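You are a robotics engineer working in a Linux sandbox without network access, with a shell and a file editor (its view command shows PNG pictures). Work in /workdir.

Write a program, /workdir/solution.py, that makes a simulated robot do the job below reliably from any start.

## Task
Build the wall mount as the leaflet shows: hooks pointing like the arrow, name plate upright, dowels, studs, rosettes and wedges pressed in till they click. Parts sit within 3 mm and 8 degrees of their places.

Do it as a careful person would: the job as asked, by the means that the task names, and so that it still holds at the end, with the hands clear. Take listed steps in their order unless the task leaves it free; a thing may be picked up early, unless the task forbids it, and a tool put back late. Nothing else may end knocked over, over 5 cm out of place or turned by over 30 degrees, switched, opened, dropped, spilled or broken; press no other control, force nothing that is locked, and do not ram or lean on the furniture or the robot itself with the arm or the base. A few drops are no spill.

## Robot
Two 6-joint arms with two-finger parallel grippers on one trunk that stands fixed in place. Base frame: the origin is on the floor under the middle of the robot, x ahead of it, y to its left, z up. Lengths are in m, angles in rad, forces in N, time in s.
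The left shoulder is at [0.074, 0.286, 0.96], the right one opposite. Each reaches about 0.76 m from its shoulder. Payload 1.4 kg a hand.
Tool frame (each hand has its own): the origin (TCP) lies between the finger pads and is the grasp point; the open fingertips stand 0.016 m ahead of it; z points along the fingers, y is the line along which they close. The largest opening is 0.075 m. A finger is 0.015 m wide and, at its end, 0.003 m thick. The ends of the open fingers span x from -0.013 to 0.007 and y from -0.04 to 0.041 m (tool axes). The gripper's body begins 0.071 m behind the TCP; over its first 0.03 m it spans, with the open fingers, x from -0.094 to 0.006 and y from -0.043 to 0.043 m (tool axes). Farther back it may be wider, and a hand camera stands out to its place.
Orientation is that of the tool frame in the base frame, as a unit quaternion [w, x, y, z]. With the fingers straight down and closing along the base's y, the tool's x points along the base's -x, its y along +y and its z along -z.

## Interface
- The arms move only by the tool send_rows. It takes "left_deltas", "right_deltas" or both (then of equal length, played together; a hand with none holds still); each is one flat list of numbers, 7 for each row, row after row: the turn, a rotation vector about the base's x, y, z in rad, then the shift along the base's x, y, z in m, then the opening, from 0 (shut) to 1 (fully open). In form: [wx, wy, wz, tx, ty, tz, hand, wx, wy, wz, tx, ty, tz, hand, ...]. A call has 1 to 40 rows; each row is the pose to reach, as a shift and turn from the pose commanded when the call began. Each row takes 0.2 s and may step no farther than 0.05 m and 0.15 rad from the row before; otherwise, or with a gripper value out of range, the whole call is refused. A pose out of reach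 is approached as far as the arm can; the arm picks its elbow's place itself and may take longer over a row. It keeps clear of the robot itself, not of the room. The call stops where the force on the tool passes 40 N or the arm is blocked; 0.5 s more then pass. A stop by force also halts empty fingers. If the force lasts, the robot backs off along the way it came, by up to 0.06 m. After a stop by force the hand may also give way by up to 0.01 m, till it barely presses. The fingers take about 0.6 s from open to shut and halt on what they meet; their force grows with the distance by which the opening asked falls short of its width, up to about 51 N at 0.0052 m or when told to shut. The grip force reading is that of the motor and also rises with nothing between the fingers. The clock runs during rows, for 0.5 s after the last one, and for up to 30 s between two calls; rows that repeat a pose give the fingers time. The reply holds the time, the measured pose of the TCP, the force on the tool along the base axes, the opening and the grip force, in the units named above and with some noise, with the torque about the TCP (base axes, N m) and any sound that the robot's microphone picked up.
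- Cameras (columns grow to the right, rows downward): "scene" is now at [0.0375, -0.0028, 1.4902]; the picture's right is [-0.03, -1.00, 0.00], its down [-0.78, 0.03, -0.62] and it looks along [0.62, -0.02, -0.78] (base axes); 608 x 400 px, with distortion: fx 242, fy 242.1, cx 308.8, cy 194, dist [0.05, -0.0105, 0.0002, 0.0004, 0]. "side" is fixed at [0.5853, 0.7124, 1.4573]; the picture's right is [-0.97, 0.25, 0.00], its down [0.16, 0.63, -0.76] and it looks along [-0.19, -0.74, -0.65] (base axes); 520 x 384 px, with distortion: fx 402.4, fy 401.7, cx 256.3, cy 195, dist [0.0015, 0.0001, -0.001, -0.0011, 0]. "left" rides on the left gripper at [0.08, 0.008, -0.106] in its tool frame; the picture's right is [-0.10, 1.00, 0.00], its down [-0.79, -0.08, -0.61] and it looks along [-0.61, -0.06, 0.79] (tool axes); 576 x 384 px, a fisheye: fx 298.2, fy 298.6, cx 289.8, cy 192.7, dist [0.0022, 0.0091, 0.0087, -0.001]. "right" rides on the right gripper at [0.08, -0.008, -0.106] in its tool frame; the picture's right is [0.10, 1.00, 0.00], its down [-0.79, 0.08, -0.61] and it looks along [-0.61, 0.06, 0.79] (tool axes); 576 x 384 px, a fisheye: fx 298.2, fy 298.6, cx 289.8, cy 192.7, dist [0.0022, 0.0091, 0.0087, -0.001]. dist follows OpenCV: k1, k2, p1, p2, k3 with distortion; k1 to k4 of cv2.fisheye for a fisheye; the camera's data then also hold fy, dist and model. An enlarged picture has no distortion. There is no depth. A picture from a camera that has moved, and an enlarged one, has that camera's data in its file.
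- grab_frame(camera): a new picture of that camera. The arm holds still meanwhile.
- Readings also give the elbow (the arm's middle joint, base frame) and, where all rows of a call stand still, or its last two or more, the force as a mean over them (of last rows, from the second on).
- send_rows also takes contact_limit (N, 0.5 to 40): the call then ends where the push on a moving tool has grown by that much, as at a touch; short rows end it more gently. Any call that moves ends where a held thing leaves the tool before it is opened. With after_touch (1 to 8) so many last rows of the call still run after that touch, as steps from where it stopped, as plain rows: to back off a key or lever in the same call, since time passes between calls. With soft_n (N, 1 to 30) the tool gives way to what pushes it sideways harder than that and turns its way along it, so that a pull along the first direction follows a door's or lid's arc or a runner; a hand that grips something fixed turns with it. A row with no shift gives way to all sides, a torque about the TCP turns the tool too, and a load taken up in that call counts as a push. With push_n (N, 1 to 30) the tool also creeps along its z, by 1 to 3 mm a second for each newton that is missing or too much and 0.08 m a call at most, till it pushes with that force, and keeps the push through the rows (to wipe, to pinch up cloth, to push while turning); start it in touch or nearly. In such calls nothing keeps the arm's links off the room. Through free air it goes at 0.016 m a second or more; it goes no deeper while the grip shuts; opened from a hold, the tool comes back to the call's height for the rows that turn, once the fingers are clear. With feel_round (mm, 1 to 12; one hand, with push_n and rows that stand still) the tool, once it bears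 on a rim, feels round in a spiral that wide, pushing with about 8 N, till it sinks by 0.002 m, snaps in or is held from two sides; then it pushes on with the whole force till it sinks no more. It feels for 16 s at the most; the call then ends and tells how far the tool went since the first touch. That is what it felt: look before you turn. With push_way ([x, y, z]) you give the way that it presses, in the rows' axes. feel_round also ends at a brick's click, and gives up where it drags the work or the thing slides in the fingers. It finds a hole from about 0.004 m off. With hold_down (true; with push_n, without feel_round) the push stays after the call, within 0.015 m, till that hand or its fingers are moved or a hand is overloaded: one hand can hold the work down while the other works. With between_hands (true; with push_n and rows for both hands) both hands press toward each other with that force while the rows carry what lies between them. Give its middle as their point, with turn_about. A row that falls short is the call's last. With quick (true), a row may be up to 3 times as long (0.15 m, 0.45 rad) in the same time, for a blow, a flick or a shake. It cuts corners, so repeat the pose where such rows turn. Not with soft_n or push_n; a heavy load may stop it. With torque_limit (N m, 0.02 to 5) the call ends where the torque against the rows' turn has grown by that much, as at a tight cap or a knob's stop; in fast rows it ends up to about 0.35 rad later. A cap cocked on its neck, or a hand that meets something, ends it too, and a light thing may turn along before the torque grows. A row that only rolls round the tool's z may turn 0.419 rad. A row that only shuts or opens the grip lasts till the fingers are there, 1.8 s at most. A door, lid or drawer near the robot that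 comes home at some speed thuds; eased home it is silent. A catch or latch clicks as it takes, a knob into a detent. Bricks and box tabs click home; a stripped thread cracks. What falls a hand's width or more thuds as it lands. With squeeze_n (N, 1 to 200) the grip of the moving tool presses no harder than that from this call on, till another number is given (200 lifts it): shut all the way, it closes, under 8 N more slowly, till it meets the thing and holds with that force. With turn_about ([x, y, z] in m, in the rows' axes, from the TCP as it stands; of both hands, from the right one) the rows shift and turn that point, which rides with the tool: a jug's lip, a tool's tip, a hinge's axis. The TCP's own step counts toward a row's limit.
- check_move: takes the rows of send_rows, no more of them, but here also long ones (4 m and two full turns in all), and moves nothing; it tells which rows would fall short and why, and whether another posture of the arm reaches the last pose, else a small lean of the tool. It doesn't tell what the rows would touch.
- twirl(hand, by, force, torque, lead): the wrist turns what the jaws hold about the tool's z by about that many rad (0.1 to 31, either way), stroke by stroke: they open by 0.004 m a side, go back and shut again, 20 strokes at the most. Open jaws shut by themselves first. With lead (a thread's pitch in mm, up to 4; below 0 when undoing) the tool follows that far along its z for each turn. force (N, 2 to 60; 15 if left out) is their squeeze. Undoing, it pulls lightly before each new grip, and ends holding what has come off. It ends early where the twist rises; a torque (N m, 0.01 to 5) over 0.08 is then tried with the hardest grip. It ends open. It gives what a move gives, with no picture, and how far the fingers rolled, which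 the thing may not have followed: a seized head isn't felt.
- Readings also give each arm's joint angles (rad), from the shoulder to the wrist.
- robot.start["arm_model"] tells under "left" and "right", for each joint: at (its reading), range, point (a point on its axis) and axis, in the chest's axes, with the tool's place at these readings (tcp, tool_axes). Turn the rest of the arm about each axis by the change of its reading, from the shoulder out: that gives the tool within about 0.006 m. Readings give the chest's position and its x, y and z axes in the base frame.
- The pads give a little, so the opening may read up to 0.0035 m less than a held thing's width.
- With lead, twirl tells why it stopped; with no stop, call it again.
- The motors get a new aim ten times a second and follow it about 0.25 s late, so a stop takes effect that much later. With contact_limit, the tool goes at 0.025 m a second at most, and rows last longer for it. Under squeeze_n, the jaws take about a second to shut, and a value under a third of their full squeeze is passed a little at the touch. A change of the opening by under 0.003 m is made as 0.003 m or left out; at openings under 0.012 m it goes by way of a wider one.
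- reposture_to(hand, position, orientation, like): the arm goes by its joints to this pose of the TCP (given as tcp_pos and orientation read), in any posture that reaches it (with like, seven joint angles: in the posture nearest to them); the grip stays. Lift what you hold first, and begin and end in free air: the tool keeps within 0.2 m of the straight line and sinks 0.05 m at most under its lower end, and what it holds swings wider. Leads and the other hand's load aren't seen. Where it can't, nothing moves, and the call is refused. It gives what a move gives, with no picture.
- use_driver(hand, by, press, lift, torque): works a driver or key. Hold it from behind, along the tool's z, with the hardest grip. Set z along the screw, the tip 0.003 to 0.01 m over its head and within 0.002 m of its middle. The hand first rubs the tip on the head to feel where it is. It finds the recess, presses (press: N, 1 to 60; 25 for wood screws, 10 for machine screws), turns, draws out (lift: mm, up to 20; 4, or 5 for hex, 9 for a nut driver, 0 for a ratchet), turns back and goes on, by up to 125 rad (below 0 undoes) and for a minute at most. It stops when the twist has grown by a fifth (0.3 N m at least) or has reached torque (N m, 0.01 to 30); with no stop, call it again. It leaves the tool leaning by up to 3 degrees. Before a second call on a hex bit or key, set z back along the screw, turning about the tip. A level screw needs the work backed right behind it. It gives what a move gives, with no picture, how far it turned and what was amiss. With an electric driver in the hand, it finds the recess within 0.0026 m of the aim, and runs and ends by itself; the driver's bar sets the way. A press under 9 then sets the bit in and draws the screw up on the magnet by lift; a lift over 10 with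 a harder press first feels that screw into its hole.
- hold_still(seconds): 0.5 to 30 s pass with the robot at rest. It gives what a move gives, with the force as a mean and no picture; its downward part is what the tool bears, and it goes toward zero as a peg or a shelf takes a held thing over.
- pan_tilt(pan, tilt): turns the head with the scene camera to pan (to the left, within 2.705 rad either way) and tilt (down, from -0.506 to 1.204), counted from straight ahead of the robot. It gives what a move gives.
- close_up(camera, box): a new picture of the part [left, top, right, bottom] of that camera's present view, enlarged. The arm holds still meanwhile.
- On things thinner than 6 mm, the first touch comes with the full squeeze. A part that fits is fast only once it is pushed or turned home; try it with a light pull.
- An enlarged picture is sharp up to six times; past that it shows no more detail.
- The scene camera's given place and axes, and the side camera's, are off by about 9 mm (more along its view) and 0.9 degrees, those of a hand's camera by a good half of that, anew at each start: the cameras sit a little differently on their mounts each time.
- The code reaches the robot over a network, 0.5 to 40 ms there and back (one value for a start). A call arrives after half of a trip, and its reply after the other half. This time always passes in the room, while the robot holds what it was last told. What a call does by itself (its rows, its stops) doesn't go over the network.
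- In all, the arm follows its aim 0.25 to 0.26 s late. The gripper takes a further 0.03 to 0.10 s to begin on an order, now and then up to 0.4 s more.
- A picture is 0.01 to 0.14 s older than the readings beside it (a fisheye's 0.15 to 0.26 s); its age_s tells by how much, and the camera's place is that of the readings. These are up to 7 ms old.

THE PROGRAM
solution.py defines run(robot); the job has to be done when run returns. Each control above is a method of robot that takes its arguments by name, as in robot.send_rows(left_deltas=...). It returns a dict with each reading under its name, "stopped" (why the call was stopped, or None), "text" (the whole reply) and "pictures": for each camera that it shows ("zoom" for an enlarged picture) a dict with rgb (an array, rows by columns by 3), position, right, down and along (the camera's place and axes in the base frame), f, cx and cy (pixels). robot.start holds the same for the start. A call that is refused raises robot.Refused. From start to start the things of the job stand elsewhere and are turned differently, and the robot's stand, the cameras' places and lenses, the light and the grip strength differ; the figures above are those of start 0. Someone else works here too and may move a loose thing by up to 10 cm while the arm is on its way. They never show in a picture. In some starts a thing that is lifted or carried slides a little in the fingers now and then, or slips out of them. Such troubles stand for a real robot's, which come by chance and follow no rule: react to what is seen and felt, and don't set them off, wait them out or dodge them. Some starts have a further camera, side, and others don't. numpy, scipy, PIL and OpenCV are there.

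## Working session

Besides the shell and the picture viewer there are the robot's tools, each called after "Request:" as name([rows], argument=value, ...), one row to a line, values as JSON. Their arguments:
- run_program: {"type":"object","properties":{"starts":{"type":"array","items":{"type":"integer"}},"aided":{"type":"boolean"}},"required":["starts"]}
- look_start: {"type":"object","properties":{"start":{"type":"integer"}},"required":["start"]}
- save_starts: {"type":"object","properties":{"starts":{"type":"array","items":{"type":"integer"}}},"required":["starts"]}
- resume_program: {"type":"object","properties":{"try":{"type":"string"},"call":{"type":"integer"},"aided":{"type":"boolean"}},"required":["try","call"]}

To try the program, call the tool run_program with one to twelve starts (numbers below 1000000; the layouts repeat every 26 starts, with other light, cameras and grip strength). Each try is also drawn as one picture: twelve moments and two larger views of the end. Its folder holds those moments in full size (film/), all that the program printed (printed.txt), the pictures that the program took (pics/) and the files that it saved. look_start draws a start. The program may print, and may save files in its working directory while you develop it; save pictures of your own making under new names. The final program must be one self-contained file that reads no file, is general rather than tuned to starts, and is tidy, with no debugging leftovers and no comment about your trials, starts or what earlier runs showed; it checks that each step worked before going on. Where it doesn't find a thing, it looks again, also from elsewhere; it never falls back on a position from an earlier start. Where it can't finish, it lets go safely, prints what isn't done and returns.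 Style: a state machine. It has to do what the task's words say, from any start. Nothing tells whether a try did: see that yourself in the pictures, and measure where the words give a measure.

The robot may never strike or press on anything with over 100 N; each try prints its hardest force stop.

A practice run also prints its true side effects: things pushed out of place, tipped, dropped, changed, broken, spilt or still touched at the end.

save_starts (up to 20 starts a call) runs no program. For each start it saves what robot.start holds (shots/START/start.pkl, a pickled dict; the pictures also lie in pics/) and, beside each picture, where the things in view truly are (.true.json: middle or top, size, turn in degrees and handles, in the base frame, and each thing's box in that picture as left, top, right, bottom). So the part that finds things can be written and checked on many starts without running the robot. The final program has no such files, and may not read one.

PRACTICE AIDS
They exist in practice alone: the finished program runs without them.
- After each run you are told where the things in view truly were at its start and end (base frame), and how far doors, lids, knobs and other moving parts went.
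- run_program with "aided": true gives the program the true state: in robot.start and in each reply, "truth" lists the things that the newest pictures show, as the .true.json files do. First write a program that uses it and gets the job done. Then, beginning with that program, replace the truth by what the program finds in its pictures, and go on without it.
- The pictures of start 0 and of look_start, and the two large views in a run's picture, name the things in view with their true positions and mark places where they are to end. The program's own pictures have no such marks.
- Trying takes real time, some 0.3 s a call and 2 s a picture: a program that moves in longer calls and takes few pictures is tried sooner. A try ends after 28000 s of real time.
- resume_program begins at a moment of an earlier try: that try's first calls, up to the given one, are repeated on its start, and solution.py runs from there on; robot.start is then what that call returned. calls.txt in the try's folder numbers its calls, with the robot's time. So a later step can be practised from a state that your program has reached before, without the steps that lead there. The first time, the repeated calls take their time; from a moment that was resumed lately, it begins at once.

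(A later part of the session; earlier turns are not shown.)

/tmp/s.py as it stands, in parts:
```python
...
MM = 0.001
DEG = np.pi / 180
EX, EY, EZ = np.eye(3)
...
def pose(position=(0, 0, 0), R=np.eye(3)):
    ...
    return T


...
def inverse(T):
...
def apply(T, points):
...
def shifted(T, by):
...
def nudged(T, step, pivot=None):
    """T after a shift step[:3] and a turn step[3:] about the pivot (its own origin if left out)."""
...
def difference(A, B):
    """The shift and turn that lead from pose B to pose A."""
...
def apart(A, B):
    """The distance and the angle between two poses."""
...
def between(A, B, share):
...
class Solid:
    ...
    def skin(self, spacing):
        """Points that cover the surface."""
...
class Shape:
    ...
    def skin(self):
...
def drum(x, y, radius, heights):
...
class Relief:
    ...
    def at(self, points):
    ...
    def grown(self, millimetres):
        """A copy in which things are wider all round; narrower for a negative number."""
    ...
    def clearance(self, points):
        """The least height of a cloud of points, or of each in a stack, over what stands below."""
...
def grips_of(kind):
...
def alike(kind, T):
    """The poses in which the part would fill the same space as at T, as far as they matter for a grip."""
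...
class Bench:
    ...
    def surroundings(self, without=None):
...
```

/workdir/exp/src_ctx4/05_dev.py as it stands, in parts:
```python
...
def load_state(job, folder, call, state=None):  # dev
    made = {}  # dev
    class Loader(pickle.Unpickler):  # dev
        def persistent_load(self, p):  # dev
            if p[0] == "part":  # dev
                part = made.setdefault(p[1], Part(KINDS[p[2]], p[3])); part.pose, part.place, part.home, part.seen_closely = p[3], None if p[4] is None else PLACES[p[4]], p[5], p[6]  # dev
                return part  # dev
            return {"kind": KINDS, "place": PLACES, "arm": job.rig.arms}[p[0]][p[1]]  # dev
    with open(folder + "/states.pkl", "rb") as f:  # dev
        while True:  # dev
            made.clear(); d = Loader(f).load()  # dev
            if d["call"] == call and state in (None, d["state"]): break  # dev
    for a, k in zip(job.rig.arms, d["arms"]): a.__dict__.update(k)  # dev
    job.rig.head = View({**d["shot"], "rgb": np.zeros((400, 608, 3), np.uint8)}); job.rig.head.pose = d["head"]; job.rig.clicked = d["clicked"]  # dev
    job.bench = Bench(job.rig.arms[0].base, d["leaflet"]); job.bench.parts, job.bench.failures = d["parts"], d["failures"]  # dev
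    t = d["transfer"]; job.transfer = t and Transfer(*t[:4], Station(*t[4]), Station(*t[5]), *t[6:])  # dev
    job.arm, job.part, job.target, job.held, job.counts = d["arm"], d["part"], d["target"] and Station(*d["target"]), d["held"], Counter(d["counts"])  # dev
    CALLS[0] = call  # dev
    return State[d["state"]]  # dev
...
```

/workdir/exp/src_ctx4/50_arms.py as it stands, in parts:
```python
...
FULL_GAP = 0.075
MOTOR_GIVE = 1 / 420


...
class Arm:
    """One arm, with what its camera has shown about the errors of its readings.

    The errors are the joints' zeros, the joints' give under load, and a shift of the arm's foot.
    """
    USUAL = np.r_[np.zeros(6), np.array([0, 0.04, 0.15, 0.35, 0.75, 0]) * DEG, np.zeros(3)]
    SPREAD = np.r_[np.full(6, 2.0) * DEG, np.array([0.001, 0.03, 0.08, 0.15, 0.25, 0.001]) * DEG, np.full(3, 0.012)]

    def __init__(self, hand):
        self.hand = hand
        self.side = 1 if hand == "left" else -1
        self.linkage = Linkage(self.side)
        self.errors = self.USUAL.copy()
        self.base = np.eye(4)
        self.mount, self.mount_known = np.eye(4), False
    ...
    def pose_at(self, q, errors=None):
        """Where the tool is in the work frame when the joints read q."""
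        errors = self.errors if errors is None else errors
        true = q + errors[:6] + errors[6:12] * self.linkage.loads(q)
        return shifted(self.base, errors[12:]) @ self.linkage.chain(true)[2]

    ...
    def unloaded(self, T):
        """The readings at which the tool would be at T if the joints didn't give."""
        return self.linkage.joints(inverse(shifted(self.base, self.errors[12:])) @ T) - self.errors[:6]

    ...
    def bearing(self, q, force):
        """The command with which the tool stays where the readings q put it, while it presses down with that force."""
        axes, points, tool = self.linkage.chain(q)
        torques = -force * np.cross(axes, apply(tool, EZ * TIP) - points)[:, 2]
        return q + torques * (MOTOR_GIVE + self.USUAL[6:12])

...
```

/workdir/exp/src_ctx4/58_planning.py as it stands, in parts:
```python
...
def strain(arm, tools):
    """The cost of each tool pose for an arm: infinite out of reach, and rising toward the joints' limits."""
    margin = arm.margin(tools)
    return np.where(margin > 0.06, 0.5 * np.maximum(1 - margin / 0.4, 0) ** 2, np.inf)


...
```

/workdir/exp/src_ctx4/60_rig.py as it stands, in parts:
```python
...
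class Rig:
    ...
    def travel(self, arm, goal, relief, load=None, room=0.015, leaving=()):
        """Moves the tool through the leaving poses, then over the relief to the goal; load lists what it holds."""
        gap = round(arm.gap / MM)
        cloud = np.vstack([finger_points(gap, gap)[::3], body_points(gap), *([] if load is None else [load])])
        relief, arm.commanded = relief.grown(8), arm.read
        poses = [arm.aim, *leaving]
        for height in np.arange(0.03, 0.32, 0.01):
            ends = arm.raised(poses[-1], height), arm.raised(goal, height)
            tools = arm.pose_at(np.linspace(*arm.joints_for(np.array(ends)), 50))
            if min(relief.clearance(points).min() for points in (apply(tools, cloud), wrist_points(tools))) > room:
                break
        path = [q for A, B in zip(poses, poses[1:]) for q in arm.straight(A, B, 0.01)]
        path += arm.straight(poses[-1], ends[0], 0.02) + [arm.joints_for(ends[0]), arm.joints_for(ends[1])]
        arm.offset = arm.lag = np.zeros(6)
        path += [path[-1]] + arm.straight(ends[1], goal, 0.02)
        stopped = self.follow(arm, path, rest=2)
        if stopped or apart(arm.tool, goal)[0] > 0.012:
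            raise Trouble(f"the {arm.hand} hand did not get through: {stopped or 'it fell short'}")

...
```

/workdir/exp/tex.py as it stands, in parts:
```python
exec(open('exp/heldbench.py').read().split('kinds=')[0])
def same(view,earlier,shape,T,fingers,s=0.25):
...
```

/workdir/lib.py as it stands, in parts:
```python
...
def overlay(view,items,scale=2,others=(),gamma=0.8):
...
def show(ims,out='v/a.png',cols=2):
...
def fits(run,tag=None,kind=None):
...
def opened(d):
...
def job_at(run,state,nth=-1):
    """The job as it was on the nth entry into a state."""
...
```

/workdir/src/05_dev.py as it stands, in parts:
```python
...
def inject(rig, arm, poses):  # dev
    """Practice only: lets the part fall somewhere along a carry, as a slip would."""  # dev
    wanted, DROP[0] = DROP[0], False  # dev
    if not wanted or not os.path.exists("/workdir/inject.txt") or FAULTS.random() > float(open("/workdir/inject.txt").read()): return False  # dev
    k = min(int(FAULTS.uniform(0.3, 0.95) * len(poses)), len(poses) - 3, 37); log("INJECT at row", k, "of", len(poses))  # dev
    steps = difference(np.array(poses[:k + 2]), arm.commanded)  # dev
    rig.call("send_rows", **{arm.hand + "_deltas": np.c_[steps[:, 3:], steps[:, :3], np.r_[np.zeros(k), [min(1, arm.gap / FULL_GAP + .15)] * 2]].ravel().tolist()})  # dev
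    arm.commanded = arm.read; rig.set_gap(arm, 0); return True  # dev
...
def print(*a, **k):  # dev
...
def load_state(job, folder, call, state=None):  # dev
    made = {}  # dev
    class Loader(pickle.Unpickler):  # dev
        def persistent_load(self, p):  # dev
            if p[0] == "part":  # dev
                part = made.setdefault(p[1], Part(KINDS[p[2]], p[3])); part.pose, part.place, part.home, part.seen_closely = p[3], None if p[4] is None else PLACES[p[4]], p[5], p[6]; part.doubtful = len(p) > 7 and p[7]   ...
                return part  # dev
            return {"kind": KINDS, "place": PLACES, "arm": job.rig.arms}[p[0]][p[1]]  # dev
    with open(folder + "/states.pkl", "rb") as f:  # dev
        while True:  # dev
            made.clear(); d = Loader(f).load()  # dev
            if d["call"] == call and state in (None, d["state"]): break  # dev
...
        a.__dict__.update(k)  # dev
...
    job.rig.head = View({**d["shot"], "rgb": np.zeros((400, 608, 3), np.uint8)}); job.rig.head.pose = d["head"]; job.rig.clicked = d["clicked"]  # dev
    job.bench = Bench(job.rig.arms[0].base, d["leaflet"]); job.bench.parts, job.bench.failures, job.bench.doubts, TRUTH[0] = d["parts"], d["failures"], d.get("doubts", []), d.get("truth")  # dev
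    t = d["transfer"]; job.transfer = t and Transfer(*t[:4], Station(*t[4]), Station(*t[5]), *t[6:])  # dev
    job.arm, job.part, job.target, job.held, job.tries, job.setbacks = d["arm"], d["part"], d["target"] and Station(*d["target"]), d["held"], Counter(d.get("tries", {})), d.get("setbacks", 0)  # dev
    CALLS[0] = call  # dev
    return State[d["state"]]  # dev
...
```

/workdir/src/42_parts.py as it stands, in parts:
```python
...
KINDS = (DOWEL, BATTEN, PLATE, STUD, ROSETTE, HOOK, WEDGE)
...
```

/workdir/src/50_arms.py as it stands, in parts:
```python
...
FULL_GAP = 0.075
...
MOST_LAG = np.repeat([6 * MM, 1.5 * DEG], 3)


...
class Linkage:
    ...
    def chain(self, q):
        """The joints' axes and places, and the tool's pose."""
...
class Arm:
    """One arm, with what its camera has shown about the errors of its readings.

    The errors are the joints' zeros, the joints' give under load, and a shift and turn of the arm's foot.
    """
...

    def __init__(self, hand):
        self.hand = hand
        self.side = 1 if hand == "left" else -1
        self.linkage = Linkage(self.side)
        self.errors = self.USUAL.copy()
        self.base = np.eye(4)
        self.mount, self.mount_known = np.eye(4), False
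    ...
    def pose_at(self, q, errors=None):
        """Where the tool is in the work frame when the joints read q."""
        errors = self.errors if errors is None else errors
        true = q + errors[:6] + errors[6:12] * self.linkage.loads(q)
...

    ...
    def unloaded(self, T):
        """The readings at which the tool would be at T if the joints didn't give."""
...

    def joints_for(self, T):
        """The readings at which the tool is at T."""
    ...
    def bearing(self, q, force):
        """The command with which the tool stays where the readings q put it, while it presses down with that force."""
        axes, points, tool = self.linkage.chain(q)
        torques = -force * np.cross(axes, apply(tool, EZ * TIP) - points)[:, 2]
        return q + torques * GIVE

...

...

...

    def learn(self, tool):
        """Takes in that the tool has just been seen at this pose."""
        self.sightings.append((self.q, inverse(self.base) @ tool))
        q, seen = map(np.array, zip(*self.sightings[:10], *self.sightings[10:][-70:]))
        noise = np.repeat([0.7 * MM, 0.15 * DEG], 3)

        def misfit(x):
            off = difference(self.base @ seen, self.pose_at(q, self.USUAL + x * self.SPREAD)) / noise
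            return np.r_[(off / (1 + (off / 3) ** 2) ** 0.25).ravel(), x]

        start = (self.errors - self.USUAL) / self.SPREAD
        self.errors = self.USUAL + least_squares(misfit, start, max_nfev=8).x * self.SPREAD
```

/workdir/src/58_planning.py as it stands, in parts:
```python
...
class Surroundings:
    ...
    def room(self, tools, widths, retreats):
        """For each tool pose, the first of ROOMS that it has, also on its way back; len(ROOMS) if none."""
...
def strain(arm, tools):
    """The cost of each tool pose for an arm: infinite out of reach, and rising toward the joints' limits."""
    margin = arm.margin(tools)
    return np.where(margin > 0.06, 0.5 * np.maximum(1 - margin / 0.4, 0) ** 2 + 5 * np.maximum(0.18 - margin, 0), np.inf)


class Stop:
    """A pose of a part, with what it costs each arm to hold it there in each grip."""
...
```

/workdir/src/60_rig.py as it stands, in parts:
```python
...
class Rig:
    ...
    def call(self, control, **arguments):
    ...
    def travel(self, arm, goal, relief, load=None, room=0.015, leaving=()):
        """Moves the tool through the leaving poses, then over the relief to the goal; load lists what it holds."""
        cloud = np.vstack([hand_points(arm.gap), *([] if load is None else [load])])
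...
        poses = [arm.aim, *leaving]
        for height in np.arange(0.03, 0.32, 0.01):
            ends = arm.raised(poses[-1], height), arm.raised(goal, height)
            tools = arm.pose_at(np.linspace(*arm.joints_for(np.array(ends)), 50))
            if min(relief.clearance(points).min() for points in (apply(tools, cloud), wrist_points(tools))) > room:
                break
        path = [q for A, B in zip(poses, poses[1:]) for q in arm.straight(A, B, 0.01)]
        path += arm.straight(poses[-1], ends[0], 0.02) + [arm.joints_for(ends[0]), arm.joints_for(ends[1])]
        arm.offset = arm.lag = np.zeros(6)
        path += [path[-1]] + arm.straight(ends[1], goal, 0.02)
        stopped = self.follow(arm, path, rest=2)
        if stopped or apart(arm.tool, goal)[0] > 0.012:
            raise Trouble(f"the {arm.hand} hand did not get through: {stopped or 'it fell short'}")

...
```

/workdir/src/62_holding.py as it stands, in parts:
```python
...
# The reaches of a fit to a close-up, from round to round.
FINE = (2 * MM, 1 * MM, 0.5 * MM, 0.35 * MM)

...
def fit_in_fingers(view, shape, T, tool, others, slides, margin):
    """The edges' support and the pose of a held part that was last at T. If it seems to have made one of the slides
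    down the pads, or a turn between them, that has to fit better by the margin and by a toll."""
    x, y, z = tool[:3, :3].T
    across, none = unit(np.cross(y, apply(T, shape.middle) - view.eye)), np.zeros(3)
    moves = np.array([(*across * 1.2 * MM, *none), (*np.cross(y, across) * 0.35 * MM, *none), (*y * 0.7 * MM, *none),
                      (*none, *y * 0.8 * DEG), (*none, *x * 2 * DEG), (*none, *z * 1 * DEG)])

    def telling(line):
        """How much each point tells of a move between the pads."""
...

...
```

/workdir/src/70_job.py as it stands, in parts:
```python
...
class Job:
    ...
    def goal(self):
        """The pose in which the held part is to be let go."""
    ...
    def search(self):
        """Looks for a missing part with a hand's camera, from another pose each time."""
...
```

```bash
cd /workdir
python3 - <<'E'
import sys; sys.path.insert(0,'/workdir'); from ed import *
sub('62_holding.py','DEPTH, TURN, WIDER = (float(v) for v in os.environ.get("P", "0.5 1.2 0.8").split())  # dev\n','')
sub('62_holding.py','DEPTH * MM','0.35 * MM'); sub('62_holding.py','TURN * DEG','0.8 * DEG')
sub('exp/heldbench.py','+WIDER','+0.8')
# arm model
sub('50_arms.py','''and a shift of the arm's foot.
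    """
    USUAL = np.r_[np.zeros(6), np.array([0, 0.04, 0.15, 0.35, 0.75, 0]) * DEG, np.zeros(3)]
    SPREAD = np.r_[np.full(6, 2.0) * DEG, np.array([0.001, 0.03, 0.08, 0.15, 0.25, 0.001]) * DEG, np.full(3, 0.012)]''',
'''and a shift and turn of the arm's foot.
    """
    USUAL = np.r_[np.zeros(6), (0, 0.04, 0.05, 0.25, 0.8, 0), np.zeros(3), (0, -1, 0)] * DEG
    SPREAD = np.r_[np.array([1, 1, 1, 2.5, 2, 2.5, 0.001, 0.02, 0.04, 0.12, 0.25, 0.001]) * DEG, np.full(3, 0.012),
                   np.array([0.2, 0.4, 0.3]) * DEG]''')
sub('50_arms.py','MOTOR_GIVE = 1 / 420\n','# How far each joint gives, motor and gears together, for each newton metre.\nGIVE = np.array([0.136, 0.176, 0.26, 0.45, 0.9, 0.136]) * DEG\nMOST_LAG = np.repeat([6 * MM, 1.5 * DEG], 3)\n')
sub('70_job.py','MOST_LAG = np.repeat([6 * MM, 1.5 * DEG], 3)\n','')
sub('50_arms.py','torques * (MOTOR_GIVE + self.USUAL[6:12])','torques * GIVE')
sub('50_arms.py','return shifted(self.base, errors[12:]) @ self.linkage.chain(true)[2]','return nudged(self.base, errors[12:], self.shoulder) @ self.linkage.chain(true)[2]')
sub('50_arms.py','inverse(shifted(self.base, self.errors[12:])) @ T','inverse(nudged(self.base, self.errors[12:], self.shoulder)) @ T')
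sub('50_arms.py','''    def learn(self, tool):''','''    def make_up(self, goal, share):
        """Lets the next moves make up for that share of how far the tool has missed this goal."""
        self.lag = np.clip(difference(self.aim, between(goal, self.tool, share)), -MOST_LAG, MOST_LAG)

    def run_up(self, goal, relief, cloud):
        """A shift up and aside from a goal that keeps a cloud of the tool's points clear of the relief, and from which
        each of the big joints has some way to go, so that none of them sticks."""
        shifts = np.vstack([drum(0, 0, 5 * MM, [8 * MM]), EZ * 8 * MM])
        turns = np.abs(self.joints_for(shifted(goal, shifts)) - self.joints_for(goal))[:, :3].min(1)
        return shifts[(turns + 10 * np.minimum(relief.clearance(apply(shifted(goal, shifts), cloud)) - 3 * MM, 0)).argmax()]

    def learn(self, tool):''')
sub('58_planning.py','0.5 * np.maximum(1 - margin / 0.4, 0) ** 2, np.inf)','0.5 * np.maximum(1 - margin / 0.4, 0) ** 2 + 5 * np.maximum(0.18 - margin, 0), np.inf)')
sub('60_rig.py','''        relief, arm.commanded = relief.grown(8), arm.read
''','''        arm.commanded = between(arm.commanded, arm.read, 0.3 if apart(arm.commanded, arm.read)[0] < 4 * MM else 1)
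        relief = relief.grown(8)
''')
sub('05_dev.py','''    for a, k in zip(job.rig.arms, d["arms"]): a.__dict__.update(k)  # dev
''','''    for a, k in zip(job.rig.arms, d["arms"]):  # dev
        a.__dict__.update(k)  # dev
        if len(a.errors) == 15: a.errors = Arm.USUAL.copy(); q = a.q; a.q, T = a.sightings.pop(); a.learn(a.base @ T); a.learn(a.base @ T); a.q = q  # dev
''')
E
sed -n '/^def shapes_of/,$p' src/42_parts.py >/dev/null; grep -n "gripper_shape\|MOST_LAG\|errors\[" src/*.py | grep -v "^src/05" | cut -c1-170; sed -n 62,99p src/45_gripper.py
```

```text
src/45_gripper.py:13:def gripper_shape(gap_mm):
src/50_arms.py:9:MOST_LAG = np.repeat([6 * MM, 1.5 * DEG], 3)
src/50_arms.py:97:        true = q + errors[:6] + errors[6:12] * self.linkage.loads(q)
src/50_arms.py:98:        return nudged(self.base, errors[12:], self.shoulder) @ self.linkage.chain(true)[2]
src/50_arms.py:140:        return self.linkage.joints(inverse(nudged(self.base, self.errors[12:], self.shoulder)) @ T) - self.errors[:6]
src/50_arms.py:145:        return q - self.errors[6:12] * self.linkage.loads(q)
src/50_arms.py:160:        self.lag = np.clip(difference(self.aim, between(goal, self.tool, share)), -MOST_LAG, MOST_LAG)
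src/60_rig.py:195:        carried = [(gripper_shape(round(arm.gap / MM)), np.eye(4)), *held]
src/70_job.py:52:        return gripper_shape(round(self.arm.gap / MM)), view.pose @ inverse(self.arm.mount)
src/70_job.py:197:            arm.lag = np.clip(difference(arm.aim, arm.tool), -MOST_LAG, MOST_LAG)
src/70_job.py:390:                arm.lag = np.clip(arm.lag + 0.8 * (difference(arm.aim, arm.tool) - arm.lag), -MOST_LAG, MOST_LAG)
@functools.lru_cache(maxsize=None)
def finger_points(gap_mm, shut_mm):
    """Points on the fingers' lower parts at this gap, and on their tips when shut to the other one."""
    points = []
    for k, z in enumerate(np.r_[16:-12:-2.5, -12:-39:-3.25] * MM):
        far, thick = (np.interp(-z, -FINGER[:, 0], FINGER[:, column]) for column in (1, 2))
        across = np.linspace(far, FINGER_EDGE, 2 if k % 2 else int((FINGER_EDGE - far) / (6 * MM if k else 3 * MM)) + 2)
        inside = [0] + [(shut_mm - gap_mm) * MM / 2] * (k < 5) + [thick / 2] * (k > 8)
        points += [box_corners(across, [thick], [z]), box_corners(across if k == 0 else across[[0, -1]], inside, [z])]
    points = np.vstack(points) + EY * gap_mm * MM / 2
    return np.vstack([points, points * (1, -1, 1)]).astype(np.float32)


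@functools.lru_cache(maxsize=None)
def body_points(gap_mm):
    """Points on the rest of the hand: the fingers' roots, the housing, the camera on its stalk, and the wrist."""
    half = gap_mm * MM / 2
    roots = [(x, side * (half + thick), z) for z, far, thick in FINGER[2:] for x in (far, FINGER_EDGE) for side in (-1, 1)]
    camera = [(x, y, z) for x, z in ((0.067, -0.112), (0.088, -0.096), (0.104, -0.117), (0.083, -0.133))
              for y in (-0.023, 0.023)]
    pieces = ((np.vstack([roots, box_corners((-0.096, 0.009), (-0.047, 0.047), (-0.1, -0.06))]), 13),
              (box_corners((0.0, 0.08), (-0.012, 0.012), (-0.116, -0.096)), 14), (camera, 12),
              (drum(-0.044, 0, 0.034, (-0.2, -0.1)), 22))
    return np.vstack([Solid(corners).skin(spacing * MM) for corners, spacing in pieces]).astype(np.float32)


def hand_points(gap):
    return np.vstack([finger_points(round(gap / MM), round(gap / MM))[::3], body_points(round(gap / MM))])


def wrist_points(tools):
    """Points under the wrist's motor, which stands out forward however the hand is rolled."""
    along = tools[..., :3, 2]
    middle = tools[..., :3, :] @ WRIST + 0.06 * unit(EX - along[..., :1] * along)
    return middle[..., None, :] + np.vstack([drum(0, 0, 0.05, [-0.015]), drum(0, 0, 0.025, [-0.042])[::2]])


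GRIPPER_CORNERS = Solid(np.vstack([finger_points(20, 20), body_points(20)])).corners
```

```bash
cd /workdir; cat > exp/t3.py <<'E'
from lib import *
job=job_at('016_start40','DRAG');b=job.bench;p=job.part
print(p.pose[:3].round(3),p.skin.min(0),p.skin.max(0),b.ground.at(np.array([[-.23,-.08,0],[-.3,-.08,0],[-.35,-.08,0]])), job.rig.arms[0].base[:3,3])
H=b.relief().heights[250:520,620:830]
im=cv2.applyColorMap(np.clip((H+.011)/.08*255,0,255).astype('u1'),cv2.COLORMAP_TURBO)[::-1,::-1]
im=cv2.resize(im,None,fx=2,fy=2,interpolation=0)
d=opened(fits('016_start40','refit','plate')[-1]);a=overlay(d.view,[(d.shape,d.T)],1,d.hid)
show([im[:,:,::-1],a])
S=b.surroundings(p);st=Stop(p.kind,grips_of(p.kind),p.pose,job.rig.arms);print('reachable',len(st.tools))
r=S.room(st.tools,st.grips.widths[st.grip],st.grips.retreats[st.grip]);print(np.bincount(r))
g=grips_of(p.kind);poses=alike(p.kind,p.pose);up=poses[:,2,:3];print('axis slope',np.abs(up@g.poses[:,:3,1].T).min())
E
./py exp/t3.py
```

```text
[[-0.891 -0.    -0.454 -0.207]
 [-0.005 -1.     0.01  -0.082]
 [-0.453  0.011  0.891 -0.006]] [-0.2255 -0.1254 -0.0133] [-0.1929 -0.0391  0.0102] [-0.011  0.125  0.125] [-0.4654 -0.056  -0.7333]
reachable 126
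[  0   0   0   0 126]
axis slope 0.45349428806316516
```

View /workdir/v/a.png

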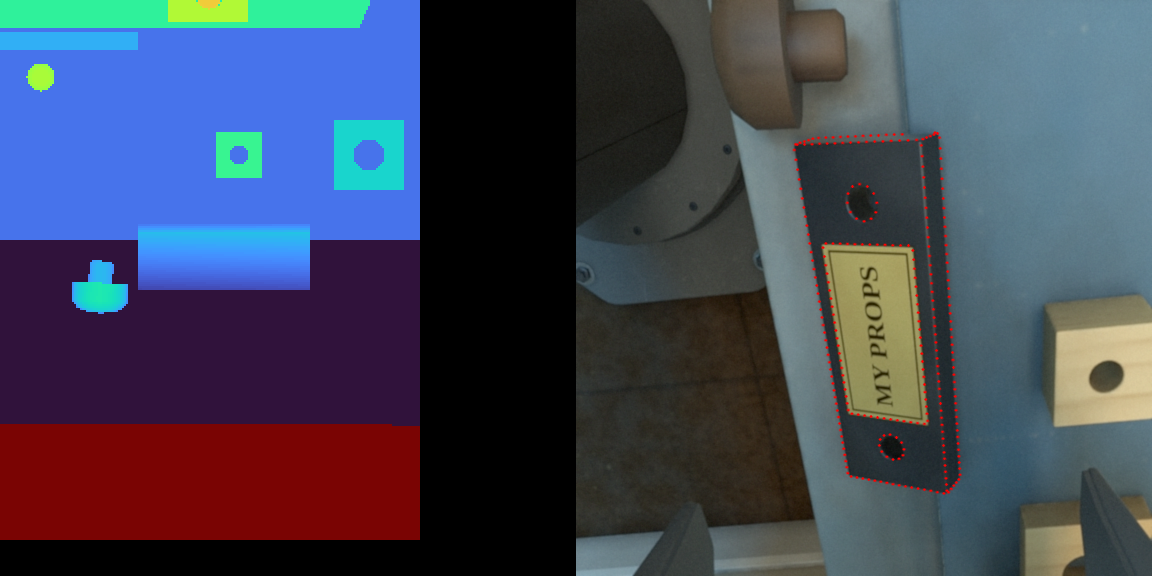

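```bash
cd /workdir && wc -l src/*.py
```

```text
    18 src/00_head.py
    93 src/05_dev.py
    69 src/10_poses.py
   191 src/20_shapes.py
   224 src/30_views.py
    81 src/40_tray.py
   119 src/42_parts.py
    61 src/43_relief.py
    99 src/45_gripper.py
   147 src/46_grips.py
   180 src/50_arms.py
   336 src/55_finding.py
   255 src/58_planning.py
   216 src/60_rig.py
   100 src/62_holding.py
   105 src/65_bench.py
   523 src/70_job.py
  2817 total
```

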